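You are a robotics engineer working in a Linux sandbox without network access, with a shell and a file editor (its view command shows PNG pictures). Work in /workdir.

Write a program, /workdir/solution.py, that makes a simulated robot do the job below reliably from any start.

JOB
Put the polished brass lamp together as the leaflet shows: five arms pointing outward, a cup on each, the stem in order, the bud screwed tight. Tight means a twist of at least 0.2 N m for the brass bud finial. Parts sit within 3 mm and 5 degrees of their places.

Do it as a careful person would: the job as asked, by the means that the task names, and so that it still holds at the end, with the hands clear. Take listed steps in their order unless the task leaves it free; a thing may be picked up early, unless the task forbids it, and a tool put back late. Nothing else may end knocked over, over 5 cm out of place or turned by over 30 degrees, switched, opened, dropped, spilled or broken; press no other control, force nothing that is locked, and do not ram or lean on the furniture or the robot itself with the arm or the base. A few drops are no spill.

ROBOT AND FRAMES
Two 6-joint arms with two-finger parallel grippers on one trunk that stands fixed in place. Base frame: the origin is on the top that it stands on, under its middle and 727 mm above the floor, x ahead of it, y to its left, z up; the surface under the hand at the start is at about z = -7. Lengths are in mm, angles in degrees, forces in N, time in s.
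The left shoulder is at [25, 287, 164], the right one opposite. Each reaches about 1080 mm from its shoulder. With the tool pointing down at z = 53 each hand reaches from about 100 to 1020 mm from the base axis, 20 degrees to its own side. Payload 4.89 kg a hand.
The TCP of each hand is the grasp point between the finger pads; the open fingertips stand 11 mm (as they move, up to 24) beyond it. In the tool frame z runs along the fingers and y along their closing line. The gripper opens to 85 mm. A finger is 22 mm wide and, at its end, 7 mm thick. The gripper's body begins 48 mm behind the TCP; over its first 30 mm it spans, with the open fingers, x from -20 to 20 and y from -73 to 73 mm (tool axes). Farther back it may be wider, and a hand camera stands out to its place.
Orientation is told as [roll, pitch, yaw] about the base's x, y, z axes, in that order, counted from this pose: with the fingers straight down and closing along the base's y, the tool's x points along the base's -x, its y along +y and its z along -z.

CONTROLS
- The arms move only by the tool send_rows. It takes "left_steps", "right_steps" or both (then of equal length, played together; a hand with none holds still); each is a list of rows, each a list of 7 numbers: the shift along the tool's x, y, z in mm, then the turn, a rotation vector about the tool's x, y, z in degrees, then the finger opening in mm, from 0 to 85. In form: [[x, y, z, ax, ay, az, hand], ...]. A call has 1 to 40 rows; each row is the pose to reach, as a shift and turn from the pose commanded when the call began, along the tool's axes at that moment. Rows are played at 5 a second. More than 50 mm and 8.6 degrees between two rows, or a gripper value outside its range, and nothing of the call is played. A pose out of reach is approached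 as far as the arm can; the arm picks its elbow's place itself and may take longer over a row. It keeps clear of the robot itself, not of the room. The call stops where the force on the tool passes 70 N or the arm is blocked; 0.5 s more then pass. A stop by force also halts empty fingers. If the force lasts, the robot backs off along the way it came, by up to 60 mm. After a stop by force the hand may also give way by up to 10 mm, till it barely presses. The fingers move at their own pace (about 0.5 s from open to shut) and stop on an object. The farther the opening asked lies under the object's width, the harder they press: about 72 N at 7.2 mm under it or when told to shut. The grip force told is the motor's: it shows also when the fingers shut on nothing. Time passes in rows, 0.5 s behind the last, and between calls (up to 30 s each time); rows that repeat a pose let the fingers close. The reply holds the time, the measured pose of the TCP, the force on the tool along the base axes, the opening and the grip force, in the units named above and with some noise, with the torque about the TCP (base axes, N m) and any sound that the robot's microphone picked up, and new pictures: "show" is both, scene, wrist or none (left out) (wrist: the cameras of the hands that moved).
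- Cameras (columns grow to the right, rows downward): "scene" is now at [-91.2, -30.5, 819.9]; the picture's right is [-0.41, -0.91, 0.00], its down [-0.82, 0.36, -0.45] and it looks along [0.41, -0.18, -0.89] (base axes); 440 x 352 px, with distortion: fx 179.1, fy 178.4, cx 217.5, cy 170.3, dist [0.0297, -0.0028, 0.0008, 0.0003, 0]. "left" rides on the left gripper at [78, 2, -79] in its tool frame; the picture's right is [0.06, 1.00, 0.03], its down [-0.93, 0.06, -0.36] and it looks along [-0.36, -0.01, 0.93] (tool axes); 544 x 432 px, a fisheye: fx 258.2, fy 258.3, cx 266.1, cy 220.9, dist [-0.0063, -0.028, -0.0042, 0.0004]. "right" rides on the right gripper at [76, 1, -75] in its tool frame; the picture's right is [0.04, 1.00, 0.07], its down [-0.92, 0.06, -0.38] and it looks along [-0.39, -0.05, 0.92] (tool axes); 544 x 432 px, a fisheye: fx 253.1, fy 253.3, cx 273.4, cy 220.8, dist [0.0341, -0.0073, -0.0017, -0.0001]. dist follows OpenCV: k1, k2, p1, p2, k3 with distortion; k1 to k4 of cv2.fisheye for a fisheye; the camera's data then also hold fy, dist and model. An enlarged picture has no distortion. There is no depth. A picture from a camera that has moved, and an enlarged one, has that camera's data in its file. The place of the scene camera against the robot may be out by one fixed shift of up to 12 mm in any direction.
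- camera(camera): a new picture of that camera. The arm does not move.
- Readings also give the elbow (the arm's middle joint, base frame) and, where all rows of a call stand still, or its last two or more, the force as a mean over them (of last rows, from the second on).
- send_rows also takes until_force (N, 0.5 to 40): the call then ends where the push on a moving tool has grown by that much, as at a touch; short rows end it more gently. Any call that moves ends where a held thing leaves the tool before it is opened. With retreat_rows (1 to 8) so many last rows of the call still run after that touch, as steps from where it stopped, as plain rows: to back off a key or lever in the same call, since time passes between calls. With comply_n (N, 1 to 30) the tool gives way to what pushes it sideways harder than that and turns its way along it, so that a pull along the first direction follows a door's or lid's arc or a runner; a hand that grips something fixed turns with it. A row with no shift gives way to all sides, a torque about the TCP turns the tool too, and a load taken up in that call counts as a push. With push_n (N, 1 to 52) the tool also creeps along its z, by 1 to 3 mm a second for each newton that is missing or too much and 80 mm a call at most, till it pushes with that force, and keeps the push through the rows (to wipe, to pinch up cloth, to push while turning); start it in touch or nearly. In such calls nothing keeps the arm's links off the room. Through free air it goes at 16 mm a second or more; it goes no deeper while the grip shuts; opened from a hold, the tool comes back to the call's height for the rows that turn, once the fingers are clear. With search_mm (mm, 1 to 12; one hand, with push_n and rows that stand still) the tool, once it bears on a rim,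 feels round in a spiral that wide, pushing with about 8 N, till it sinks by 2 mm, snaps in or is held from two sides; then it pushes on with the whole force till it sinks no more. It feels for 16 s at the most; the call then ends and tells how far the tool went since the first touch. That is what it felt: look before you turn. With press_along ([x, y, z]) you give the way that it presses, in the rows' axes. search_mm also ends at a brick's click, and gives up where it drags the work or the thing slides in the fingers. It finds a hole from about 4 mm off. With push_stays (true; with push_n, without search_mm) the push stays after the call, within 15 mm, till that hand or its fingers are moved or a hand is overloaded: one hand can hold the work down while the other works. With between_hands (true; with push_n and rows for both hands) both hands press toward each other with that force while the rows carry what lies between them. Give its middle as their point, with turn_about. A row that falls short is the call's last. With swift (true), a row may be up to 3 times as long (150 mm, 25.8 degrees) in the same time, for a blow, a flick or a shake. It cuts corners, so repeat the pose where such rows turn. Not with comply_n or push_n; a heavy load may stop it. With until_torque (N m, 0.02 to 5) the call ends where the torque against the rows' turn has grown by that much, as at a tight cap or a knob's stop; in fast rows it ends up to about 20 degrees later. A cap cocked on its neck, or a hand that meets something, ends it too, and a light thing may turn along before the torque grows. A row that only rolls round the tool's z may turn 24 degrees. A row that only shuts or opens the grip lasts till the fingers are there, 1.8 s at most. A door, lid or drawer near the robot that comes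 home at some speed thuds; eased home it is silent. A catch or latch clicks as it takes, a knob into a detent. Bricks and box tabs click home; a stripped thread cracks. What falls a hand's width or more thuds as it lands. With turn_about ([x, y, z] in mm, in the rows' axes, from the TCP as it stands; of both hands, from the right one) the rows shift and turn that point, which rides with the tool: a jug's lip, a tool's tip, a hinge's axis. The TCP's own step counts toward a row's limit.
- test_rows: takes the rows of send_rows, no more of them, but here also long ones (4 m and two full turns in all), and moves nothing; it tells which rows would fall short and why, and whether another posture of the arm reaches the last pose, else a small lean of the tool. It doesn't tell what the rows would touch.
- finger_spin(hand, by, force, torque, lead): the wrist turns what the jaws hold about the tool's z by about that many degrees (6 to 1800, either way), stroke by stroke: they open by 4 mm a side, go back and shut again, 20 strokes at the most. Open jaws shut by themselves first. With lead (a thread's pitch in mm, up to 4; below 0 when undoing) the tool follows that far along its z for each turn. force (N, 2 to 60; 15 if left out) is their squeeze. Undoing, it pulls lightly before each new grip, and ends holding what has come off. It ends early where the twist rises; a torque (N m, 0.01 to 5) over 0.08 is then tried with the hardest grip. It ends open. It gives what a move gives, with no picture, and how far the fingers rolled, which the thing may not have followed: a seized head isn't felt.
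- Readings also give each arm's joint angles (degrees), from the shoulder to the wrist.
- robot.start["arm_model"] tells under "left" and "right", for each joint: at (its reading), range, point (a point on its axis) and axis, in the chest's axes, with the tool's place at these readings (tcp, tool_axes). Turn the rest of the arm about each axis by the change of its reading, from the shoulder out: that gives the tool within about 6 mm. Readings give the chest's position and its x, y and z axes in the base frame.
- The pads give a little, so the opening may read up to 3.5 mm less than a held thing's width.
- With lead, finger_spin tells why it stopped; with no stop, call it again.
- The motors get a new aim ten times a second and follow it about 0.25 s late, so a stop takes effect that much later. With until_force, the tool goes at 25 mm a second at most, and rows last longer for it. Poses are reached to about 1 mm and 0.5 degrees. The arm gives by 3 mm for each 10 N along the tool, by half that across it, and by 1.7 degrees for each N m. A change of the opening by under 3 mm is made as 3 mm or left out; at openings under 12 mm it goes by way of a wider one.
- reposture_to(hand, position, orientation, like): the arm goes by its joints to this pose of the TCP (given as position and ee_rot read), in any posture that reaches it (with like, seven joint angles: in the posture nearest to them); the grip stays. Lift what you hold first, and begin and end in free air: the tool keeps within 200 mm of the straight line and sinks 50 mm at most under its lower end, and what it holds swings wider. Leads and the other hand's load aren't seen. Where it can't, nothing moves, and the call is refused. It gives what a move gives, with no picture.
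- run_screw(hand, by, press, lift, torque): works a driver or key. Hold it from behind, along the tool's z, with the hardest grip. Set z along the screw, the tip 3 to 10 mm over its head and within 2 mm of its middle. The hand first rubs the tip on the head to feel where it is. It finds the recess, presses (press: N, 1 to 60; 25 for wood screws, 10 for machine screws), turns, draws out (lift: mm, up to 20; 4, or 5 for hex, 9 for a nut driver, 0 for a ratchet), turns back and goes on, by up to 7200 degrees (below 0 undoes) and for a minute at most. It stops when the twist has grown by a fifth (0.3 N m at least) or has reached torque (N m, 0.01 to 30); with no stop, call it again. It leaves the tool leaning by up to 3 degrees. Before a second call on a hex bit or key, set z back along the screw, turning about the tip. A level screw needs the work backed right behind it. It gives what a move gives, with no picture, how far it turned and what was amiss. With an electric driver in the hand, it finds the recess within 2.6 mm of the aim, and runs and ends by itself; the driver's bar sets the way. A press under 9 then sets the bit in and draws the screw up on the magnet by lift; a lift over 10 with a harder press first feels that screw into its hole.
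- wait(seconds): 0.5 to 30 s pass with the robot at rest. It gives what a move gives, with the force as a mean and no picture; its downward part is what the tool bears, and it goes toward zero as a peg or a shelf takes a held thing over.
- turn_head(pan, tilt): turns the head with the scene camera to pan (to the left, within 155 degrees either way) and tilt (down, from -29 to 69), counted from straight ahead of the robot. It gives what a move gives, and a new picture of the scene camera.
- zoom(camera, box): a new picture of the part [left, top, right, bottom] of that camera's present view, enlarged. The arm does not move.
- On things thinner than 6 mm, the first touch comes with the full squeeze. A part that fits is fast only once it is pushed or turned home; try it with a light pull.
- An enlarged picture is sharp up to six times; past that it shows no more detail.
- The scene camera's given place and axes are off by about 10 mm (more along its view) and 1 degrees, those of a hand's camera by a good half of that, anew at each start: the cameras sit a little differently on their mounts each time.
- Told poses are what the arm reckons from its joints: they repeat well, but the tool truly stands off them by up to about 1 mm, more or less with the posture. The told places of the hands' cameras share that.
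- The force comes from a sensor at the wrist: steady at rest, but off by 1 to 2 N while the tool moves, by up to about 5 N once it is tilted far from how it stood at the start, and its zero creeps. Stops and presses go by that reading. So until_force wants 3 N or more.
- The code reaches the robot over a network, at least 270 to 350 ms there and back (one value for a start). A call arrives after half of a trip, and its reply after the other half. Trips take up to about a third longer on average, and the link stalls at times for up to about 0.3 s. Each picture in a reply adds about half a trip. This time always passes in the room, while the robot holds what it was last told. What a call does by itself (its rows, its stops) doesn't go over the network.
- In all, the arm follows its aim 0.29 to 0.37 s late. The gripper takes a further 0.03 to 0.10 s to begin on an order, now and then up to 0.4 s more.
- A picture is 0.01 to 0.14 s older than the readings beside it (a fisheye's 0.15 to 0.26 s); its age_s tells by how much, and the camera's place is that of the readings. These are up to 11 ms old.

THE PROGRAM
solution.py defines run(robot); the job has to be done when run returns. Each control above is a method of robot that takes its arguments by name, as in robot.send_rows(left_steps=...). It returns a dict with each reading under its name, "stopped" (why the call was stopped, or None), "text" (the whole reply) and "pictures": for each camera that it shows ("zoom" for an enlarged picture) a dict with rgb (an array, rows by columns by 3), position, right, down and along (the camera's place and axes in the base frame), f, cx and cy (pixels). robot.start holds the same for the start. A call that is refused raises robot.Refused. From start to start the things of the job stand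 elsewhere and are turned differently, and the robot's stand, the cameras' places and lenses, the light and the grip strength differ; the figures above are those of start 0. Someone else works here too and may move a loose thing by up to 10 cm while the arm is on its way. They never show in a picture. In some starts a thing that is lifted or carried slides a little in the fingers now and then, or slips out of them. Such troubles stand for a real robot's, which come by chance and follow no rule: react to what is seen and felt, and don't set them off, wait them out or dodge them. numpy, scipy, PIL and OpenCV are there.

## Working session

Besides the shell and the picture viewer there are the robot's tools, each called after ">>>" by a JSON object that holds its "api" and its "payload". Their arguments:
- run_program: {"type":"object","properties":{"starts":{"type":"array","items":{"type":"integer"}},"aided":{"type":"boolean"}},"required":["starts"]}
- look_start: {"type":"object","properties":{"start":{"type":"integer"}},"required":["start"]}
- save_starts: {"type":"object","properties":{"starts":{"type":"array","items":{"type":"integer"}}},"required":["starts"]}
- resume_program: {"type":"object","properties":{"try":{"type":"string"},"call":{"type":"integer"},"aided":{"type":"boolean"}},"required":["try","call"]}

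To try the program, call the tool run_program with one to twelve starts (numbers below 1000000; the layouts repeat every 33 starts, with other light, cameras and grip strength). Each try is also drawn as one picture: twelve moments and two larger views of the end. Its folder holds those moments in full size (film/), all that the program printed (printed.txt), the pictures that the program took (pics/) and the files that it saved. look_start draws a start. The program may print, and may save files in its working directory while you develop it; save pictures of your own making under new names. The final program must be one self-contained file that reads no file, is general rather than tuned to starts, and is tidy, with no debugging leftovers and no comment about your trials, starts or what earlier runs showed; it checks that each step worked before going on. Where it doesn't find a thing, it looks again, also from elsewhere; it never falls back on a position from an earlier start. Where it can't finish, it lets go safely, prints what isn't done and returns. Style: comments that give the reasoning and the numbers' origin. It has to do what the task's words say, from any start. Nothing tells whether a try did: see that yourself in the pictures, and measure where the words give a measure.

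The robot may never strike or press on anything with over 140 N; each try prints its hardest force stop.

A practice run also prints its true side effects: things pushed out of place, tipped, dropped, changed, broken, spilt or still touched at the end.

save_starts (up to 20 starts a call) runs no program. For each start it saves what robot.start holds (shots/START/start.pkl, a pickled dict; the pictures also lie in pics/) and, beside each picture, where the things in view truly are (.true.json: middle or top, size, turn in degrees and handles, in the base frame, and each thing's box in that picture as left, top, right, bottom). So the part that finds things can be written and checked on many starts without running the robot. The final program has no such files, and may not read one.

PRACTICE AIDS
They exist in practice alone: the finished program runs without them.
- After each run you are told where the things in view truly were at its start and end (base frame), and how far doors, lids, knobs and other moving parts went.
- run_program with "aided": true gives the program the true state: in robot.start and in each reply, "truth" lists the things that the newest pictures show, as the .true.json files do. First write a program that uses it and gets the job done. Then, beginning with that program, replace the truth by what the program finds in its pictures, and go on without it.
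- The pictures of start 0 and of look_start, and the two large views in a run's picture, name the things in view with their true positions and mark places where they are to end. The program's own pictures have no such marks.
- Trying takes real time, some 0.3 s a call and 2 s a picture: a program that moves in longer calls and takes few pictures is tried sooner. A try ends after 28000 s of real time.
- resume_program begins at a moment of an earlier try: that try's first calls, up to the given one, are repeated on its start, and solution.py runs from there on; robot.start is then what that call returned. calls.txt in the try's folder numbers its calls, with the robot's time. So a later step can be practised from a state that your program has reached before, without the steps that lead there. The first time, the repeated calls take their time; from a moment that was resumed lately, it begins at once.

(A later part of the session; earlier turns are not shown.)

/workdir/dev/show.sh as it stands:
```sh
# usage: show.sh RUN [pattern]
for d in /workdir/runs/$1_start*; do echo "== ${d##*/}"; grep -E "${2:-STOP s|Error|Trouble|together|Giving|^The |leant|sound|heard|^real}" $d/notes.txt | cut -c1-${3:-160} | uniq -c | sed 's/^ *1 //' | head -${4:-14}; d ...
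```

>>> {"api": "run_program", "payload": {"starts": [72,341,342,343,344,345,346,347,348,349,350,351]}}

```text
start 72: the program ran to its end; ended at 1236 s after 463 calls; force stops 0; side effects: none; picture: runs/037_start72/film.png
truly, at the start (base frame, mm): branch lamp foot middle [263.0, 510.0, 135.0], turned 79.0 degrees; brass lamp arm middle [310.0, 766.0, 39.0], turned 76.0 degrees; brass lamp arm middle [365.0, 752.0, 39.0], turned 76.0 degrees; brass lamp arm middle [419.0, 738.0, 39.0], turned 76.0 degrees; brass lamp arm middle [473.0, 725.0, 39.0], turned 76.0 degrees; brass lamp arm middle [528.0, 711.0, 39.0], turned 76.0 degrees; small oil cup middle [170.0, 883.0, 6.0], turned 113.0 degrees; small oil cup middle [412.0, 879.0, 15.0], turned -2.0 degrees; small oil cup middle [173.0, 275.0, 15.0], turned -76.0 degrees; small oil cup middle [499.0, 918.0, 8.0], turned 144.0 degrees; small oil cup middle [568.0, 839.0, 15.0], turned -72.0 degrees; brass bell piece middle [271.0, 675.0, 15.0], turned -129.0 degrees; brass ball piece middle [550.0, 555.0, 7.0], turned 60.0 degrees; brass column middle [244.0, 138.0, 28.0], turned -130.0 degrees; large oil bowl middle [357.0, 173.0, 19.0], turned -1.0 degrees; brass collar middle [262.0, 168.0, 10.0], turned 150.0 degrees
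truly, at the end (base frame, mm): branch lamp foot middle [429.0, 458.0, 135.0], turned 79.0 degrees; brass lamp arm middle [462.0, 519.0, 103.0], turned 61.0 degrees; brass lamp arm middle [381.0, 509.0, 103.0], turned 133.0 degrees; brass lamp arm middle [497.0, 445.0, 103.0], turned -11.0 degrees; brass lamp arm middle [437.0, 389.0, 103.0], turned -83.0 degrees; small oil cup middle [533.0, 438.0, 130.0], turned 171.0 degrees; small oil cup middle [333.0, 413.0, 130.0], turned -138.0 degrees; small oil cup middle [479.0, 550.0, 130.0], turned -16.0 degrees; small oil cup middle [356.0, 535.0, 130.0], turned -23.0 degrees; small oil cup middle [442.0, 353.0, 130.0], turned -86.0 degrees; brass bell piece middle [429.0, 458.0, 112.0], turned -130.0 degrees; brass ball piece middle [428.0, 457.0, 139.0], turned -153.0 degrees; brass column middle [429.0, 458.0, 179.0], turned -75.0 degrees; large oil bowl middle [429.0, 458.0, 222.0], turned 48.0 degrees; brass collar middle [429.0, 458.0, 247.0], turned -161.0 degrees; brass bud finial middle [429.0, 458.0, 287.0], turned 5.0 degrees

start 341: the program ran to its end; ended at 1174 s after 415 calls; force stops 0; side effects: none; picture: runs/037_start341/film.png
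truly, at the start (base frame, mm): branch lamp foot middle [483.0, 484.0, 140.0], turned -130.0 degrees; brass lamp arm middle [456.0, 659.0, 43.0], turned 60.0 degrees; brass lamp arm middle [504.0, 631.0, 43.0], turned 60.0 degrees; brass lamp arm middle [553.0, 603.0, 43.0], turned 60.0 degrees; brass lamp arm middle [601.0, 574.0, 43.0], turned 60.0 degrees; brass lamp arm middle [649.0, 546.0, 43.0], turned 60.0 degrees; small oil cup middle [341.0, 827.0, 10.0], turned -40.0 degrees; small oil cup middle [592.0, 753.0, 19.0], turned 33.0 degrees; small oil cup middle [730.0, 673.0, 19.0], turned 157.0 degrees; small oil cup middle [239.0, 239.0, 19.0], turned 141.0 degrees; small oil cup middle [579.0, 698.0, 19.0], turned 5.0 degrees; brass bell piece middle [390.0, 592.0, 19.0], turned 82.0 degrees; brass ball piece middle [590.0, 440.0, 20.0], turned -85.0 degrees; brass column middle [327.0, 154.0, 32.0], turned -61.0 degrees; large oil bowl middle [416.0, 95.0, 23.0], turned 172.0 degrees; brass collar middle [285.0, 415.0, 14.0], turned 167.0 degrees
truly, at the end (base frame, mm): branch lamp foot middle [483.0, 485.0, 140.0], turned -130.0 degrees; brass lamp arm middle [509.0, 549.0, 108.0], turned 68.0 degrees; brass lamp arm middle [430.0, 529.0, 108.0], turned 140.0 degrees; brass lamp arm middle [425.0, 448.0, 108.0], turned -148.0 degrees; brass lamp arm middle [500.0, 417.0, 108.0], turned -76.0 degrees; brass lamp arm middle [553.0, 480.0, 108.0], turned -4.0 degrees; small oil cup middle [509.0, 382.0, 135.0], turned -16.0 degrees; small oil cup middle [402.0, 553.0, 135.0], turned 3.0 degrees; small oil cup middle [589.0, 477.0, 135.0], turned -127.0 degrees; small oil cup middle [522.0, 582.0, 135.0], turned -64.0 degrees; small oil cup middle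 [394.0, 429.0, 135.0], turned 117.0 degrees; brass bell piece middle [483.0, 484.0, 117.0], turned 137.0 degrees; brass ball piece middle [484.0, 485.0, 144.0], turned -179.0 degrees; brass column middle [483.0, 485.0, 184.0], turned -16.0 degrees; large oil bowl middle [484.0, 485.0, 227.0], turned -132.0 degrees; brass collar middle [484.0, 484.0, 252.0], turned 83.0 degrees

start 342: the program ran to its end; ended at 1261 s after 434 calls; force stops 0; side effects: none; picture: runs/037_start342/film.png
truly, at the start (base frame, mm): branch lamp foot middle [214.0, -69.0, 140.0], turned -117.0 degrees; brass lamp arm middle [267.0, 164.0, 44.0], turned 82.0 degrees; brass lamp arm middle [323.0, 156.0, 44.0], turned 82.0 degrees; brass lamp arm middle [378.0, 148.0, 44.0], turned 82.0 degrees; brass lamp arm middle [434.0, 140.0, 44.0], turned 82.0 degrees; brass lamp arm middle [489.0, 132.0, 44.0], turned 82.0 degrees; small oil cup middle [294.0, 284.0, 20.0], turned 149.0 degrees; small oil cup middle [359.0, 280.0, 20.0], turned 99.0 degrees; small oil cup middle [303.0, 66.0, 20.0], turned 138.0 degrees; small oil cup middle [483.0, -81.0, 20.0], turned -127.0 degrees; small oil cup middle [420.0, 308.0, 20.0], turned 109.0 degrees; brass bell piece middle [120.0, -296.0, 11.0], turned 4.0 degrees; brass ball piece middle [527.0, 272.0, 21.0], turned 168.0 degrees; brass column middle [276.0, -281.0, 33.0], turned -4.0 degrees; large oil bowl middle [389.0, -309.0, 24.0], turned 57.0 degrees; brass collar middle [370.0, 37.0, 15.0], turned 123.0 degrees
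truly, at the end (base frame, mm): branch lamp foot middle [215.0, -69.0, 140.0], turned -117.0 degrees; brass lamp arm middle [246.0, -131.0, 109.0], turned -63.0 degrees; brass lamp arm middle [166.0, -118.0, 108.0], turned -135.0 degrees; brass lamp arm middle [283.0, -58.0, 109.0], turned 9.0 degrees; brass lamp arm middle [153.0, -37.0, 109.0], turned 153.0 degrees; brass lamp arm middle [226.0, 0.0, 109.0], turned 81.0 degrees; small oil cup middle [232.0, 35.0, 135.0], turned 24.0 degrees; small oil cup middle [121.0, -21.0, 135.0], turned -149.0 degrees; small oil cup middle [319.0, -53.0, 135.0], turned 67.0 degrees; small oil cup middle [262.0, -163.0, 135.0], turned -141.0 degrees; small oil cup middle [140.0, -143.0, 135.0], turned 14.0 degrees; brass bell piece middle [214.0, -69.0, 118.0], turned -125.0 degrees; brass ball piece middle [214.0, -69.0, 145.0], turned -76.0 degrees; brass column middle [214.0, -69.0, 185.0], turned -127.0 degrees; large oil bowl middle [215.0, -69.0, 228.0], turned 106.0 degrees; brass collar middle [215.0, -69.0, 253.0], turned 112.0 degrees

start 343: the program ran to its end; ended at 1264 s after 464 calls; force stops 1, the hardest at 74 N; side effects: none; picture: runs/037_start343/film.png
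truly, at the start (base frame, mm): branch lamp foot middle [289.0, 57.0, 134.0], turned 9.0 degrees; brass lamp arm middle [256.0, 317.0, 39.0], turned 82.0 degrees; brass lamp arm middle [311.0, 309.0, 39.0], turned 82.0 degrees; brass lamp arm middle [367.0, 301.0, 39.0], turned 82.0 degrees; brass lamp arm middle [422.0, 293.0, 39.0], turned 82.0 degrees; brass lamp arm middle [477.0, 285.0, 39.0], turned 82.0 degrees; small oil cup middle [208.0, 439.0, 7.0], turned -77.0 degrees; small oil cup middle [429.0, 414.0, 14.0], turned -93.0 degrees; small oil cup middle [414.0, 457.0, 14.0], turned -173.0 degrees; small oil cup middle [309.0, 208.0, 14.0], turned 83.0 degrees; small oil cup middle [481.0, 47.0, 14.0], turned -179.0 degrees; brass bell piece middle [159.0, -297.0, 14.0], turned -174.0 degrees; brass ball piece middle [488.0, 393.0, 15.0], turned -56.0 degrees; brass column middle [260.0, -248.0, 27.0], turned 82.0 degrees; large oil bowl middle [416.0, -218.0, 18.0], turned 10.0 degrees; brass collar middle [329.0, -97.0, 9.0], turned -149.0 degrees
truly, at the end (base frame, mm): branch lamp foot middle [289.0, 58.0, 134.0], turned 9.0 degrees; brass lamp arm middle [357.0, 47.0, 102.0], turned -9.0 degrees; brass lamp arm middle [300.0, -11.0, 102.0], turned -81.0 degrees; brass lamp arm middle [227.0, 26.0, 102.0], turned -153.0 degrees; brass lamp arm middle [240.0, 107.0, 102.0], turned 135.0 degrees; brass lamp arm middle [320.0, 119.0, 102.0], turned 63.0 degrees; small oil cup middle [337.0, 152.0, 129.0], turned -92.0 degrees; small oil cup middle [195.0, 9.0, 129.0], turned 14.0 degrees; small oil cup middle [393.0, 41.0, 129.0], turned 117.0 degrees; small oil cup middle [213.0, 132.0, 129.0], turned 148.0 degrees; small oil cup middle [305.0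, -47.0, 129.0], turned -20.0 degrees; brass bell piece middle [289.0, 57.0, 112.0], turned 39.0 degrees; brass ball piece middle [289.0, 58.0, 139.0], turned -157.0 degrees; large oil bowl middle [289.0, 57.0, 222.0], turned 152.0 degrees; brass collar middle [289.0, 58.0, 247.0], turned -116.0 degrees; brass bud finial middle [289.0, 58.0, 286.0], turned 166.0 degrees

start 344: the program ran to its end; ended at 1151 s after 420 calls; force stops 0; side effects: none; picture: runs/037_start344/film.png
truly, at the start (base frame, mm): branch lamp foot middle [359.0, -160.0, 139.0], turned -74.0 degrees; brass lamp arm middle [220.0, 62.0, 43.0], turned 98.0 degrees; brass lamp arm middle [276.0, 70.0, 43.0], turned 98.0 degrees; brass lamp arm middle [331.0, 78.0, 43.0], turned 98.0 degrees; brass lamp arm middle [386.0, 85.0, 43.0], turned 98.0 degrees; brass lamp arm middle [442.0, 93.0, 43.0], turned 98.0 degrees; small oil cup middle [104.0, 146.0, 10.0], turned -120.0 degrees; small oil cup middle [154.0, 76.0, 12.0], turned -153.0 degrees; small oil cup middle [317.0, 187.0, 19.0], turned -9.0 degrees; small oil cup middle [381.0, 204.0, 19.0], turned 8.0 degrees; small oil cup middle [450.0, -75.0, 19.0], turned -36.0 degrees; brass ball piece middle [442.0, 237.0, 20.0], turned -12.0 degrees; brass column middle [371.0, -471.0, 32.0], turned 134.0 degrees; large oil bowl middle [242.0, -330.0, 23.0], turned 65.0 degrees; brass collar middle [369.0, -55.0, 14.0], turned -23.0 degrees; brass bud finial middle [526.0, -501.0, 20.0], turned -169.0 degrees
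truly, at the end (base frame, mm): branch lamp foot middle [359.0, -160.0, 139.0], turned -74.0 degrees; brass lamp arm middle [401.0, -105.0, 107.0], turned 52.0 degrees; brass lamp arm middle [424.0, -183.0, 107.0], turned -20.0 degrees; brass lamp arm middle [357.0, -229.0, 107.0], turned -92.0 degrees; brass lamp arm middle [292.0, -179.0, 107.0], turned -164.0 degrees; brass lamp arm middle [320.0, -103.0, 107.0], turned 124.0 degrees; small oil cup middle [258.0, -189.0, 134.0], turned 56.0 degrees; small oil cup middle [299.0, -73.0, 134.0], turned 105.0 degrees; small oil cup middle [459.0, -195.0, 134.0], turned -7.0 degrees; small oil cup middle [356.0, -266.0, 134.0], turned 137.0 degrees; small oil cup middle [424.0, -76.0, 134.0], turned -3.0 degrees; brass bell piece middle [359.0, -160.0, 116.0], turned 135.0 degrees; brass ball piece middle [358.0, -160.0, 143.0], turned -150.0 degrees; brass column middle [359.0, -160.0, 183.0], turned -176.0 degrees; large oil bowl middle [359.0, -159.0, 226.0], turned 176.0 degrees; brass collar middle [359.0, -160.0, 251.0], turned -42.0 degrees

start 345: the program ran to its end; ended at 1885 s after 608 calls; force stops 0; side effects: lamp cup4 is still touched; picture: runs/037_start345/film.png
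truly, at the start (base frame, mm): branch lamp foot middle [299.0, -200.0, 139.0], turned -106.0 degrees; brass lamp arm middle [211.0, 82.0, 44.0], turned 89.0 degrees; brass lamp arm middle [267.0, 81.0, 44.0], turned 89.0 degrees; brass lamp arm middle [323.0, 80.0, 44.0], turned 89.0 degrees; brass lamp arm middle [379.0, 79.0, 44.0], turned 89.0 degrees; brass lamp arm middle [435.0, 77.0, 44.0], turned 89.0 degrees; small oil cup middle [187.0, 167.0, 19.0], turned -108.0 degrees; small oil cup middle [269.0, 241.0, 19.0], turned -160.0 degrees; small oil cup middle [439.0, 173.0, 19.0], turned 105.0 degrees; small oil cup middle [286.0, -36.0, 19.0], turned 129.0 degrees; small oil cup middle [243.0, -532.0, 19.0], turned -106.0 degrees; brass bell piece middle [441.0, -357.0, 19.0], turned -133.0 degrees; brass ball piece middle [363.0, 216.0, 20.0], turned 119.0 degrees; brass column middle [171.0, -358.0, 32.0], turned 39.0 degrees; large oil bowl middle [307.0, -406.0, 23.0], turned -31.0 degrees; brass collar middle [428.0, -470.0, 14.0], turned -26.0 degrees
truly, at the end (base frame, mm): branch lamp foot middle [300.0, -199.0, 139.0], turned -106.0 degrees; brass lamp arm middle [365.0, -175.0, 108.0], turned 20.0 degrees; brass lamp arm middle [297.0, -130.0, 108.0], turned 92.0 degrees; brass lamp arm middle [261.0, -257.0, 108.0], turned -124.0 degrees; brass lamp arm middle [343.0, -254.0, 108.0], turned -52.0 degrees; brass lamp arm middle [233.0, -180.0, 108.0], turned 164.0 degrees; small oil cup middle [398.0, -163.0, 134.0], turned 12.0 degrees; small oil cup middle [198.0, -171.0, 134.0], turned 153.0 degrees; small oil cup middle [241.0, -287.0, 134.0], turned -89.0 degrees; small oil cup middle [365.0, -282.0, 134.0], turned 56.0 degrees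; small oil cup middle [235.0, -561.0, 104.0], turned -106.0 degrees; brass bell piece middle [299.0, -200.0, 117.0], turned -114.0 degrees; brass ball piece middle [300.0, -200.0, 144.0], turned -101.0 degrees; brass column middle [299.0, -200.0, 184.0], turned 58.0 degrees; large oil bowl middle [300.0, -200.0, 227.0], turned -38.0 degrees; brass collar middle [299.0, -200.0, 252.0], turned -86.0 degrees

start 346: the program ran to its end; ended at 1213 s after 419 calls; force stops 0; side effects: none; picture: runs/037_start346/film.png
truly, at the start (base frame, mm): branch lamp foot middle [312.0, -58.0, 137.0], turned -66.0 degrees; brass lamp arm middle [171.0, 85.0, 41.0], turned 102.0 degrees; brass lamp arm middle [226.0, 97.0, 41.0], turned 102.0 degrees; brass lamp arm middle [280.0, 109.0, 41.0], turned 102.0 degrees; brass lamp arm middle [335.0, 121.0, 41.0], turned 102.0 degrees; brass lamp arm middle [390.0, 133.0, 41.0], turned 102.0 degrees; small oil cup middle [75.0, 217.0, 10.0], turned 171.0 degrees; small oil cup middle [204.0, 211.0, 17.0], turned 118.0 degrees; small oil cup middle [374.0, 303.0, 17.0], turned -131.0 degrees; small oil cup middle [287.0, 276.0, 17.0], turned -149.0 degrees; small oil cup middle [460.0, -230.0, 17.0], turned -9.0 degrees; brass bell piece middle [251.0, -380.0, 17.0], turned -152.0 degrees; brass ball piece middle [322.0, 204.0, 18.0], turned 34.0 degrees; brass column middle [329.0, -436.0, 30.0], turned 117.0 degrees; large oil bowl middle [364.0, -502.0, 21.0], turned -167.0 degrees; brass collar middle [343.0, -235.0, 12.0], turned 135.0 degrees
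truly, at the end (base frame, mm): branch lamp foot middle [312.0, -58.0, 137.0], turned -66.0 degrees; brass lamp arm middle [347.0, 2.0, 105.0], turned 60.0 degrees; brass lamp arm middle [380.0, -73.0, 105.0], turned -12.0 degrees; brass lamp arm middle [319.0, -127.0, 105.0], turned -84.0 degrees; brass lamp arm middle [248.0, -86.0, 105.0], turned -156.0 degrees; brass lamp arm middle [266.0, -6.0, 105.0], turned 132.0 degrees; small oil cup middle [242.0, 21.0, 132.0], turned -55.0 degrees; small oil cup middle [415.0, -81.0, 132.0], turned 66.0 degrees; small oil cup middle [216.0, -100.0, 132.0], turned -118.0 degrees; small oil cup middle [365.0, 33.0, 132.0], turned 11.0 degrees; small oil cup middle [323.0, -163.0, 132.0], turned 37.0 degrees; brass bell piece middle [312.0, -58.0, 115.0], turned 104.0 degrees; brass ball piece middle [312.0, -58.0, 142.0], turned -169.0 degrees; brass column middle [312.0, -57.0, 182.0], turned -175.0 degrees; large oil bowl middle [312.0, -57.0, 224.0], turned -100.0 degrees; brass collar middle [312.0, -58.0, 249.0], turned 163.0 degrees

start 347: the program ran to its end; ended at 1126 s after 400 calls; force stops 0; side effects: none; picture: runs/037_start347/film.png
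truly, at the start (base frame, mm): branch lamp foot middle [212.0, -35.0, 140.0], turned 3.0 degrees; brass lamp arm middle [181.0, 149.0, 44.0], turned 93.0 degrees; brass lamp arm middle [237.0, 151.0, 44.0], turned 93.0 degrees; brass lamp arm middle [293.0, 154.0, 44.0], turned 93.0 degrees; brass lamp arm middle [349.0, 157.0, 44.0], turned 93.0 degrees; brass lamp arm middle [405.0, 161.0, 43.0], turned 93.0 degrees; small oil cup middle [111.0, 244.0, 13.0], turned -16.0 degrees; small oil cup middle [231.0, 361.0, 13.0], turned -58.0 degrees; small oil cup middle [438.0, -58.0, 19.0], turned -73.0 degrees; small oil cup middle [342.0, 255.0, 19.0], turned 33.0 degrees; small oil cup middle [416.0, 306.0, 19.0], turned 50.0 degrees; brass bell piece middle [183.0, -531.0, 10.0], turned -81.0 degrees; brass ball piece middle [319.0, 334.0, 20.0], turned -40.0 degrees; brass column middle [122.0, -218.0, 12.0], turned 93.0 degrees; large oil bowl middle [379.0, -457.0, 23.0], turned 12.0 degrees; brass collar middle [276.0, -366.0, 14.0], turned 158.0 degrees
truly, at the end (base frame, mm): branch lamp foot middle [212.0, -36.0, 140.0], turned 3.0 degrees; brass lamp arm middle [216.0, -105.0, 108.0], turned -87.0 degrees; brass lamp arm middle [280.0, -54.0, 108.0], turned -15.0 degrees; brass lamp arm middle [147.0, -61.0, 108.0], turned -159.0 degrees; brass lamp arm middle [250.0, 23.0, 108.0], turned 57.0 degrees; brass lamp arm middle [169.0, 18.0, 108.0], turned 129.0 degrees; small oil cup middle [270.0, 53.0, 134.0], turned -28.0 degrees; small oil cup middle [146.0, 46.0, 134.0], turned 48.0 degrees; small oil cup middle [218.0, -141.0, 134.0], turned -6.0 degrees; small oil cup middle [114.0, -74.0, 134.0], turned -126.0 degrees; small oil cup middle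 [314.0, -63.0, 134.0], turned -136.0 degrees; brass bell piece middle [212.0, -35.0, 117.0], turned -136.0 degrees; brass ball piece middle [212.0, -36.0, 144.0], turned 45.0 degrees; brass column middle [212.0, -36.0, 184.0], turned -166.0 degrees; large oil bowl middle [212.0, -35.0, 227.0], turned 87.0 degrees; brass collar middle [212.0, -36.0, 252.0], turned 173.0 degrees

start 348: the program ran to its end; ended at 1220 s after 447 calls; force stops 0; side effects: none; picture: runs/037_start348/film.png
truly, at the start (base frame, mm): branch lamp foot middle [313.0, -112.0, 140.0], turned -13.0 degrees; brass lamp arm middle [218.0, 161.0, 44.0], turned 87.0 degrees; brass lamp arm middle [274.0, 158.0, 44.0], turned 87.0 degrees; brass lamp arm middle [330.0, 155.0, 44.0], turned 87.0 degrees; brass lamp arm middle [386.0, 152.0, 44.0], turned 87.0 degrees; brass lamp arm middle [441.0, 149.0, 44.0], turned 87.0 degrees; small oil cup middle [212.0, 289.0, 20.0], turned 101.0 degrees; small oil cup middle [438.0, -84.0, 20.0], turned -55.0 degrees; small oil cup middle [323.0, 269.0, 20.0], turned -100.0 degrees; small oil cup middle [362.0, 327.0, 20.0], turned 90.0 degrees; small oil cup middle [179.0, -314.0, 20.0], turned 21.0 degrees; brass bell piece middle [454.0, 308.0, 20.0], turned 45.0 degrees; brass ball piece middle [281.0, 66.0, 21.0], turned 18.0 degrees; brass column middle [164.0, -256.0, 33.0], turned 114.0 degrees; large oil bowl middle [327.0, -410.0, 24.0], turned 146.0 degrees; brass collar middle [337.0, 35.0, 15.0], turned -91.0 degrees
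truly, at the end (base frame, mm): branch lamp foot middle [314.0, -112.0, 140.0], turned -13.0 degrees; brass lamp arm middle [366.0, -67.0, 108.0], turned 41.0 degrees; brass lamp arm middle [373.0, -148.0, 108.0], turned -31.0 degrees; brass lamp arm middle [298.0, -180.0, 108.0], turned -103.0 degrees; brass lamp arm middle [244.0, -119.0, 108.0], turned -175.0 degrees; brass lamp arm middle [286.0, -48.0, 108.0], turned 113.0 degrees; small oil cup middle [394.0, -43.0, 135.0], turned 62.0 degrees; small oil cup middle [290.0, -216.0, 135.0], turned -27.0 degrees; small oil cup middle [209.0, -122.0, 135.0], turned 75.0 degrees; small oil cup middle [404.0, -167.0, 135.0], turned -111.0 degrees; small oil cup middle [272.0, -15.0, 135.0], turned 114.0 degrees; brass bell piece middle [314.0, -112.0, 118.0], turned -161.0 degrees; brass ball piece middle [314.0, -112.0, 145.0], turned 91.0 degrees; brass column middle [314.0, -113.0, 185.0], turned 162.0 degrees; large oil bowl middle [314.0, -112.0, 228.0], turned -162.0 degrees; brass collar middle [314.0, -112.0, 253.0], turned -101.0 degrees

start 349: the program ran to its end; ended at 1419 s after 516 calls; force stops 0; side effects: none; picture: runs/037_start349/film.png
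truly, at the start (base frame, mm): branch lamp foot middle [336.0, -97.0, 140.0], turned 89.0 degrees; brass lamp arm middle [205.0, 111.0, 44.0], turned 98.0 degrees; brass lamp arm middle [260.0, 119.0, 44.0], turned 98.0 degrees; brass lamp arm middle [316.0, 127.0, 45.0], turned 98.0 degrees; brass lamp arm middle [371.0, 136.0, 45.0], turned 98.0 degrees; brass lamp arm middle [426.0, 144.0, 45.0], turned 98.0 degrees; small oil cup middle [154.0, 309.0, 13.0], turned 118.0 degrees; small oil cup middle [300.0, 287.0, 20.0], turned -96.0 degrees; small oil cup middle [396.0, 376.0, 11.0], turned -1.0 degrees; small oil cup middle [197.0, 25.0, 20.0], turned -38.0 degrees; small oil cup middle [423.0, 46.0, 20.0], turned -170.0 degrees; brass bell piece middle [225.0, -387.0, 16.0], turned 125.0 degrees; brass ball piece middle [411.0, 249.0, 21.0], turned -3.0 degrees; brass column middle [376.0, -345.0, 33.0], turned 116.0 degrees; large oil bowl middle [520.0, -451.0, 24.0], turned -123.0 degrees; brass collar middle [206.0, -234.0, 10.0], turned 168.0 degrees
truly, at the end (base frame, mm): branch lamp foot middle [336.0, -98.0, 140.0], turned 89.0 degrees; brass lamp arm middle [280.0, -55.0, 108.0], turned 143.0 degrees; brass lamp arm middle [279.0, -137.0, 108.0], turned -145.0 degrees; brass lamp arm middle [355.0, -164.0, 108.0], turned -73.0 degrees; brass lamp arm middle [405.0, -99.0, 108.0], turned -1.0 degrees; brass lamp arm middle [359.0, -32.0, 108.0], turned 71.0 degrees; small oil cup middle [371.0, 3.0, 135.0], turned 157.0 degrees; small oil cup middle [251.0, -33.0, 135.0], turned -94.0 degrees; small oil cup middle [441.0, -100.0, 135.0], turned -93.0 degrees; small oil cup middle [249.0, -158.0, 135.0], turned 96.0 degrees; small oil cup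 middle [367.0, -199.0, 135.0], turned 176.0 degrees; brass bell piece middle [336.0, -97.0, 118.0], turned 82.0 degrees; brass ball piece middle [336.0, -97.0, 145.0], turned 155.0 degrees; brass column middle [335.0, -98.0, 185.0], turned 156.0 degrees; large oil bowl middle [336.0, -97.0, 228.0], turned -75.0 degrees; brass collar middle [336.0, -98.0, 253.0], turned -156.0 degrees

start 350: the program ran to its end; ended at 1113 s after 417 calls; force stops 0; side effects: none; picture: runs/037_start350/film.png
truly, at the start (base frame, mm): branch lamp foot middle [310.0, -53.0, 138.0], turned 50.0 degrees; brass lamp arm middle [218.0, 194.0, 43.0], turned 89.0 degrees; brass lamp arm middle [274.0, 193.0, 43.0], turned 89.0 degrees; brass lamp arm middle [330.0, 191.0, 43.0], turned 89.0 degrees; brass lamp arm middle [386.0, 190.0, 43.0], turned 89.0 degrees; brass lamp arm middle [442.0, 188.0, 43.0], turned 89.0 degrees; small oil cup middle [207.0, 393.0, 12.0], turned -69.0 degrees; small oil cup middle [274.0, 103.0, 18.0], turned -118.0 degrees; small oil cup middle [311.0, 281.0, 18.0], turned 129.0 degrees; small oil cup middle [418.0, 348.0, 18.0], turned 100.0 degrees; small oil cup middle [330.0, 362.0, 18.0], turned 169.0 degrees; brass bell piece middle [204.0, -383.0, 18.0], turned -9.0 degrees; brass ball piece middle [488.0, -109.0, 12.0], turned 144.0 degrees; brass column middle [127.0, -252.0, 11.0], turned -92.0 degrees; large oil bowl middle [372.0, -403.0, 22.0], turned 40.0 degrees; brass collar middle [377.0, -268.0, 13.0], turned 134.0 degrees
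truly, at the end (base frame, mm): branch lamp foot middle [310.0, -53.0, 138.0], turned 50.0 degrees; brass lamp arm middle [368.0, -16.0, 107.0], turned 32.0 degrees; brass lamp arm middle [363.0, -97.0, 107.0], turned -40.0 degrees; brass lamp arm middle [284.0, -117.0, 107.0], turned -112.0 degrees; brass lamp arm middle [240.0, -48.0, 107.0], turned 176.0 degrees; brass lamp arm middle [293.0, 15.0, 107.0], turned 104.0 degrees; small oil cup middle [284.0, 49.0, 133.0], turned 156.0 degrees; small oil cup middle [391.0, -120.0, 133.0], turned -88.0 degrees; small oil cup middle [205.0, -47.0, 133.0], turned -16.0 degrees; small oil cup middle [270.0, -151.0, 133.0], turned -178.0 degrees; small oil cup middle [398.0, 4.0, 133.0], turned -50.0 degrees; brass bell piece middle [310.0, -52.0, 116.0], turned 83.0 degrees; brass ball piece middle [310.0, -53.0, 143.0], turned 5.0 degrees; brass column middle [310.0, -52.0, 183.0], turned -19.0 degrees; large oil bowl middle [310.0, -53.0, 226.0], turned 123.0 degrees; brass collar middle [309.0, -53.0, 251.0], turned 166.0 degrees

start 351: the program ran to its end; ended at 1214 s after 431 calls; force stops 0; side effects: none; picture: runs/037_start351/film.png
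truly, at the start (base frame, mm): branch lamp foot middle [167.0, 18.0, 141.0], turned -41.0 degrees; brass lamp arm middle [160.0, 176.0, 45.0], turned 96.0 degrees; brass lamp arm middle [215.0, 182.0, 45.0], turned 96.0 degrees; brass lamp arm middle [271.0, 188.0, 45.0], turned 96.0 degrees; brass lamp arm middle [327.0, 194.0, 45.0], turned 96.0 degrees; brass lamp arm middle [382.0, 200.0, 45.0], turned 96.0 degrees; small oil cup middle [128.0, 302.0, 21.0], turned -75.0 degrees; small oil cup middle [177.0, 331.0, 21.0], turned -160.0 degrees; small oil cup middle [277.0, 271.0, 21.0], turned -92.0 degrees; small oil cup middle [305.0, 351.0, 21.0], turned 147.0 degrees; small oil cup middle [365.0, -258.0, 21.0], turned -84.0 degrees; brass bell piece middle [157.0, -284.0, 17.0], turned 159.0 degrees; brass ball piece middle [364.0, 366.0, 22.0], turned 132.0 degrees; brass column middle [453.0, -278.0, 34.0], turned 67.0 degrees; large oil bowl middle [274.0, -317.0, 25.0], turned 18.0 degrees; brass collar middle [199.0, -166.0, 16.0], turned -35.0 degrees
truly, at the end (base frame, mm): branch lamp foot middle [167.0, 17.0, 141.0], turned -41.0 degrees; brass lamp arm middle [203.0, -42.0, 109.0], turned -59.0 degrees; brass lamp arm middle [122.0, -35.0, 109.0], turned -131.0 degrees; brass lamp arm middle [235.0, 33.0, 109.0], turned 13.0 degrees; brass lamp arm middle [103.0, 45.0, 109.0], turned 157.0 degrees; brass lamp arm middle [174.0, 87.0, 109.0], turned 85.0 degrees; small oil cup middle [177.0, 122.0, 136.0], turned 40.0 degrees; small oil cup middle [70.0, 59.0, 136.0], turned -73.0 degrees; small oil cup middle [98.0, -62.0, 136.0], turned -93.0 degrees; small oil cup middle [270.0, 41.0, 136.0], turned -70.0 degrees; small oil cup middle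 [221.0, -73.0, 136.0], turned 87.0 degrees; brass bell piece middle [167.0, 17.0, 119.0], turned -164.0 degrees; brass ball piece middle [167.0, 18.0, 146.0], turned 85.0 degrees; brass column middle [167.0, 17.0, 186.0], turned 121.0 degrees; large oil bowl middle [168.0, 17.0, 229.0], turned 31.0 degrees; brass collar middle [167.0, 18.0, 254.0], turned -12.0 degrees
```

```bash
cd /workdir && sh dev/show.sh 037 "STOP s|Error|Trouble|together|Giving|^The |leant|sound|heard"
```

```text
== 037_start341
The lamp is together.
== 037_start342
Trouble: the fingers shut to 0 mm, which is not the bud's width.
The lamp is together.
== 037_start343
   STOP send_rows stopped in row 6 (left hand): the force on the tool passed its limit at 74 N (the readings are from after the stop); the commanded pose is now
Trouble: the bowl slipped out of the fingers.
The lamp is together.
== 037_start344
The lamp is together.
== 037_start345
Trouble: there is no place to put the arm down.
Trouble: the arm cannot be put there as it is held.
Trouble: there is no place to put the arm down.
Trouble: the arm cannot be put there as it is held.
Trouble: the left hand caught on something.
Trouble: the arm cannot be put there as it is held.
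   STOP send_rows stopped in row 3 (left hand): the held thing left the tool; the commanded pose is now the measured one
Trouble: the arm is no longer where it was seen.
      2 Trouble: the bell cannot be put there as it is held.
Trouble: the column cannot be got at.
Trouble: there is no place to put the cup down.
Trouble: the cup cannot be put there as it is held.
Trouble: there is no place to put the cup down.
Trouble: the cup cannot be put there as it is held.
== 037_start346
Trouble: the fingers shut to 0 mm, which is not the bowl's width.
Trouble: no free way for the right arm.
The lamp is together.
== 037_start347
The lamp is together.
== 037_start348
Trouble: the fingers shut to 0 mm, which is not the ball's width.
The lamp is together.
== 037_start349
    the right forearm leant on something, up to 36 N
    the right forearm leant on something, up to 49 N
    the right forearm leant on something, up to 9 N
The lamp is together.
== 037_start350
The lamp is together.
== 037_start351
The lamp is together.
== 037_start72
Trouble: the fingers shut to 0 mm, which is not the ball's width.
The lamp is together.
```

```bash
cd /workdir && grep -v -E "glint|recognise| branch " runs/037_start345/notes.txt | sed -n 14,75p | cut -c1-170; echo; grep -c Trouble runs/037_start345/notes.txt; tail -32 runs/037_start345/notes.txt | cut -c1-170 | uniq
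```

```text
30 107s whole spot=[295.66 181.53 14.01]
41 127s whole spot=[208.36 -96.28 14.01]
42 130s whole spot=[448.27 -102.56 14.01]
45 130s pick side=left part=bud T=[173.1 -227.8 36.2 t155.9 h159.0] out=[0.00 0.00 90.00] cost=191 pitch=65
46 148s again best=bud [208.3 -241.4 20.2 t88.6 h78.6] moved=[-1.42 0.28 -0.03] share=0.818 in_view=1
47 156s gripped gap=29.7 F=[0.10 -1.30 1.50] off=[-0.32 -0.42 0.23]
48 169s held best=bud [279.9 381.9 86.7 t0.6 h129.9] moved=[-0.61 -0.75 0.32] turn=[-0.26 0.02 -0.56] share=0.904 gap=[29.70]
49 183s pick side=left part=arm T=[322.2 50.9 69.6 t153.7 h89.1] out=[0.00 0.00 75.00] cost=305 pitch=-24
50 188s again best=arm [321.5 39.9 40.4 t2.8 h88.6] moved=[-0.14 -0.90 -0.00] share=0.724 in_view=0.963
51 196s gripped gap=12 F=[0.50 0.70 0.30] off=[-0.58 -0.08 -0.01]
52 212s held best=arm [283.4 -225.6 148.6 t0.6 h-124.1] moved=[0.01 -0.37 -0.21] turn=[0.13 0.39 0.19] share=0.729 gap=[12.00]
53 212s lamp best=foot [298.9 -200.5 5.8 t0.0 h20.5] moved=[-0.15 -0.27 -0.04] share=0.859 n=403
54 238s peck height=16 entry=17 offset=[0.00 0.00 0.00] F=[-0.10 1.40 1.20] at=[0.43 0.40]
55 245s peck height=-0.00404 entry=17 offset=[-0.04 0.60 0.00] F=[-0.40 3.00 7.60] at=[0.17 0.40]
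56 254s placed best=arm [282.8 -225.1 104.6 t2.0 h-123.6] moved=[0.38 0.38 -0.02] share=0.759 n=188
57 254s pick side=left part=arm T=[266.1 60.8 70.9 t180.0 h-91.0] out=[0.00 0.00 75.00] cost=49.5 pitch=None
58 261s again best=arm [266.3 42.0 41.0 t3.7 h89.0] moved=[0.50 0.13 0.00] share=0.727 in_view=0.912
59 269s gripped gap=12 F=[-0.60 -1.00 0.10] off=[0.16 -0.27 0.08]
64 298s whole spot=[399.81 338.86 14.01]
67 298s pick side=left part=arm T=[378.6 58.4 70.7 t180.0 h-90.8] out=[0.00 0.00 75.00] cost=16.5 pitch=None
68 316s again best=arm [378.3 39.4 41.0 t3.7 h89.1] moved=[0.09 -0.08 0.00] share=0.73 in_view=0.923
69 324s gripped gap=12 F=[-0.40 -0.70 -0.20] off=[0.20 0.36 0.08]
76 349s whole spot=[294.61 141.55 14.01]
83 388s whole spot=[293.04 81.57 14.01]
94 457s whole spot=[256.72 222.57 14.01]
103 508s whole spot=[355.64 179.96 14.01]
106 508s pick side=left part=arm T=[209.5 61.7 70.6 t180.0 h-91.6] out=[0.00 0.00 75.00] cost=58 pitch=None
107 529s again best=arm [210.5 43.3 40.8 t3.4 h89.2] moved=[1.08 0.35 0.00] share=0.73 in_view=0.914
108 537s gripped gap=12 F=[-0.90 0.00 0.20] off=[0.05 0.17 -0.34]
Trouble: there is no place to put the arm down.
Trouble: the arm cannot be put there as it is held.
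109 542s held best=arm [211.3 42.7 116.9 t1.0 h88.9] moved=[-0.25 -0.71 0.04] turn=[0.03 0.91 0.39] share=0.727 gap=[12.00]
110 551s peck height=-0.394 entry=17 offset=[0.00 0.00 0.00] F=[-1.70 1.90 9.10] at=[0.22 0.20]
111 558s pick side=left part=arm T=[211.1 84.1 51.7 t180.0 h89.2] out=[0.00 0.00 75.00] cost=85.8 pitch=None
112 570s again best=arm [209.6 44.9 42.1 t1.9 h88.7] moved=[-0.53 2.24 -0.00] share=0.713 in_view=0.982
113 578s gripped gap=8.1 F=[-0.30 0.20 0.10] off=[0.15 -0.37 -0.09]
Trouble: there is no place to put the arm down.
Trouble: the arm cannot be put there as it is held.
114 583s held best=arm [209.2 43.8 117.2 t1.1 h89.3] moved=[-0.23 -0.46 0.75] turn=[0.52 -0.94 -0.62] share=0.718 gap=[8.10]
115 592s peck height=-1.49 entry=17 offset=[0.00 0.00 0.00] F=[-0.90 0.90 5.30] at=[0.58 -0.59]
116 599s pick side=left part=arm T=[211.2 113.6 59.4 t180.0 h-91.3] out=[0.00 0.00 75.00] cost=99.1 pitch=None
117 612s again best=arm [210.0 41.4 43.5 t2.1 h88.6] moved=[0.45 -3.01 -0.00] share=0.638 in_view=0.952
118 619s gripped gap=17.6 F=[0.30 0.00 0.00] off=[0.13 -0.16 -0.51]
Trouble: the left hand caught on something.
Trouble: the arm cannot be put there as it is held.
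   STOP send_rows stopped in row 3 (left hand): the held thing left the tool; the commanded pose is now the measured one
120 628s pick side=left part=arm T=[212.3 84.9 49.2 t180.0 h88.3] out=[0.00 0.00 75.00] cost=76.2 pitch=None
121 641s again best=arm [210.7 44.3 40.9 t3.5 h87.9] moved=[-0.20 -0.19 -0.00] share=0.795 in_view=0.988
122 648s gripped gap=8.1 F=[-0.40 0.10 0.30] off=[-0.30 0.06 0.03]
131 683s whole spot=[563.00 -305.63 14.01]
136 683s pick side=left part=arm T=[435.2 79.3 49.3 t180.0 h88.9] out=[0.00 0.00 75.00] cost=28.7 pitch=None
137 721s again best=arm [434.7 39.0 40.9 t3.6 h88.3] moved=[0.60 0.59 -0.00] share=0.802 in_view=0.988
138 728s gripped gap=8.1 F=[0.20 -0.40 0.20] off=[-0.02 0.53 -0.46]
149 757s whole spot=[374.06 119.46 14.01]
158 757s pick side=left part=arm T=[344.7 127.6 36.1 t139.3 h-3.3] out=[0.00 0.00 90.00] cost=469 pitch=42
159 812s again best=arm [318.5 124.8 11.4 t82.6 h86.8] moved=[0.34 0.28 1.85] share=0.789 in_view=0.99
160 820s gripped gap=17.9 F=[0.10 0.40 -1.10] off=[0.16 -0.03 -0.47]
161 831s held best=arm [317.9 -224.2 269.4 t0.7 h-51.4] moved=[-0.38 -0.60 -1.34] turn=[0.14 -0.66 -0.36] share=0.787 gap=[17.90]
162 831s lamp best=foot [299.7 -199.4 5.8 t0.0 h20.3] moved=[0.79 1.11 -0.01] share=0.717 n=255
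163 840s peck height=0.842 entry=17 offset=[0.00 0.00 0.00] F=[-2.70 0.90 10.50] at=[-0.34 0.39]
164 855s placed best=arm [317.6 -223.7 104.9 t2.4 h-51.1] moved=[-0.78 -0.78 0.30] share=0.787 n=187
165 855s pick side=left part=arm T=[295.5 130.0 53.4 t158.1 h90.7] out=[0.00 0.00 90.00] cost=317 pitch=-24

24
297 1790s gripped gap=39.2 F=[-0.20 -1.00 -0.10] off=[0.04 -0.30 -0.50]
298 1798s held best=cup [197.9 -171.7 167.0 t2.0 h-45.8] moved=[0.35 -0.46 0.33] turn=[-1.08 0.70 0.01] share=0.762 gap=[39.20]
299 1798s pin best=arm [270.7 -191.2 104.4 t1.9 h164.5] moved=[-0.35 0.57 0.12] share=0.777 n=82
300 1805s peck height=-1.17 entry=8.9 offset=[0.00 0.00 0.00] F=[-3.20 1.20 5.50] at=[-0.31 -0.22]
301 1811s placed best=cup [198.3 -171.2 121.3 t1.9 h164.5] moved=[-0.08 -0.14 -0.16] share=0.894 n=184
302 1811s pick side=left part=cup T=[186.7 164.2 41.9 t165.0 h-91.3] out=[0.00 0.00 90.00] cost=116 pitch=-15
303 1816s again best=cup [188.3 167.3 6.0 t0.0 h0.0] moved=[1.53 0.69 -0.01] share=0.881 in_view=1
304 1825s gripped gap=39.5 F=[0.00 -1.10 0.40] off=[-0.05 0.36 -0.66]
305 1837s held best=cup [398.8 -163.9 166.5 t2.1 h120.5] moved=[-0.32 0.10 -0.09] turn=[-0.20 0.34 0.06] share=0.839 gap=[39.50]
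306 1837s pin best=arm [327.7 -189.7 104.5 t2.0 h20.6] moved=[-0.61 0.21 0.09] share=0.766 n=92
307 1844s peck height=-0.814 entry=8.9 offset=[0.00 0.00 0.00] F=[0.90 1.00 5.60] at=[0.23 -0.03]
308 1849s placed best=cup [398.1 -163.0 121.5 t2.2 h20.6] moved=[0.16 0.24 0.04] share=0.902 n=190
309 1849s pick side=right part=cup T=[243.3 -534.4 34.5 t160.0 h-105.0] out=[-7.97 -29.73 84.57] cost=203 pitch=None
310 1866s again best=cup [243.2 -531.6 6.0 t0.0 h0.0] moved=[-0.64 0.83 -0.02] share=0.866 in_view=1
311 1874s gripped gap=39.5 F=[-0.20 -0.30 -1.10] off=[-0.57 -0.31 0.14]
Trouble: there is no place to put the cup down.
Trouble: the cup cannot be put there as it is held.
Trouble: there is no place to put the cup down.
Trouble: the cup cannot be put there as it is held.
Trouble: there is no place to put the cup down.
Trouble: the cup cannot be put there as it is held.
Trouble: there is no place to put the cup down.
Trouble: the cup cannot be put there as it is held.
Trouble: there is no place to put the cup down.
Trouble: the cup cannot be put there as it is held.
Trouble: there is no place to put the cup down.
Trouble: the cup cannot be put there as it is held.
Trouble: there is no place to put the cup down.
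Trouble: the cup cannot be put there as it is held.
Giving up, as it failed too often. Not put on: cup.
real 2680.8070204257965 cpu 521.761328712
real rss 227
```

```bash
cd /workdir && grep -B7 -A8 "74 N" runs/037_start343/notes.txt | cut -c1-190; echo; grep -B8 -A5 "leant" runs/037_start349/notes.txt | cut -c1-190
```

```text
115 548s held best=column [290.5 56.6 310.7 t0.3 h-19.0] moved=[0.11 1.03 -0.69] turn=[0.22 0.29 -0.08] share=0.773 gap=[30.00]
116 548s lamp best=foot [289.0 57.3 0.9 t0.0 h-9.2] moved=[-0.05 -0.16 -0.00] share=0.784 n=406
117 560s peck height=-0.166 entry=108 offset=[0.00 0.00 0.00] F=[0.10 -1.20 0.40] at=[-0.15 -0.22]
118 570s placed best=column [288.3 57.4 153.2 t0.1 h-9.2] moved=[-0.65 0.05 0.32] share=0.735 n=160
119 570s pick side=left part=bowl T=[415.9 -218.7 41.5 t180.0 h4.4] out=[0.00 0.00 90.00] cost=74.6 pitch=0
120 574s again best=bowl [415.8 -218.3 0.3 t0.0 h0.0] moved=[-0.17 0.46 0.14] share=0.675 in_view=1
121 584s gripped gap=20 F=[-1.30 -0.10 0.60] off=[-0.36 0.09 0.01]
   STOP send_rows stopped in row 6 (left hand): the force on the tool passed its limit at 74 N (the readings are from after the stop); the commanded pose is now the mea
Trouble: the bowl slipped out of the fingers.
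122 593s whole spot=[423.51 -211.16 8.19]
123 593s glint score=0.0996 busy=0.0996 yellow=0.71
124 593s recognise place=[415.14 -223.66 14.19] best=bowl [415.5 -219.8 0.3 t0.0 h0.0] share=0.789 proof=69.3 rival=0 in_view=1 propped=False
125 593s pick side=left part=bowl T=[415.5 -219.8 41.5 t180.0 h-6.7] out=[0.00 0.00 90.00] cost=76.4 pitch=0
126 601s again best=bowl [415.5 -219.6 0.3 t0.0 h-0.0] moved=[-0.03 0.18 0.08] share=0.677 in_view=1
127 609s gripped gap=20 F=[-1.00 -0.10 1.10] off=[-0.02 -0.09 0.01]
128 619s held best=bowl [289.4 57.4 310.6 t0.5 h140.8] moved=[0.23 -0.10 -0.57] turn=[-0.13 0.30 0.00] share=0.79 gap=[20.00]

248 1320s peck height=-1.02 entry=8.9 offset=[0.00 0.00 0.00] F=[-1.60 0.30 6.20] at=[-0.23 0.11]
249 1326s placed best=cup [253.0 -32.8 121.6 t2.0 h143.0] moved=[-0.07 0.31 -0.44] share=0.81 n=179
250 1326s pick side=right part=cup T=[157.4 313.9 30.1 t150.3 h94.7] out=[0.00 0.00 90.00] cost=215 pitch=90
251 1335s again best=cup [154.8 298.2 7.1 t63.3 h139.1] moved=[-0.27 0.31 -0.14] share=0.868 in_view=0.971
252 1347s gripped gap=39.6 F=[-0.30 0.10 1.10] off=[0.06 0.65 -0.43]
253 1359s held best=cup [555.7 -189.5 97.1 t64.1 h123.7] moved=[-0.40 0.44 -0.11] turn=[-0.00 -0.14 0.83] share=0.761 gap=[39.60]
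254 1374s pick side=right part=cup T=[553.1 -163.5 30.0 t145.9 h-85.3] out=[0.00 0.00 90.00] cost=100 pitch=-30
255 1382s again best=cup [553.6 -189.0 7.1 t63.4 h141.0] moved=[-2.61 -0.21 -0.14] share=0.691 in_view=1
    the right forearm leant on something, up to 36 N
    the right forearm leant on something, up to 49 N
256 1392s gripped gap=39.3 F=[0.20 -1.00 8.00] off=[2.18 -2.29 -3.69]
    the right forearm leant on something, up to 9 N
257 1402s held best=cup [373.2 2.9 165.6 t3.8 h-169.6] moved=[0.74 -0.72 0.68] turn=[-1.00 1.24 0.59] share=0.542 gap=[39.30]
258 1402s pin best=arm [346.1 -68.8 105.2 t2.2 h71.0] moved=[-1.00 -0.42 0.04] share=0.824 n=131
259 1409s peck height=-0.708 entry=8.9 offset=[0.00 0.00 0.00] F=[-0.60 0.00 7.20] at=[1.01 0.30]
260 1415s placed best=cup [371.0 2.7 122.2 t2.3 h70.9] moved=[0.42 0.55 0.20] share=0.731 n=204
The lamp is together.
```

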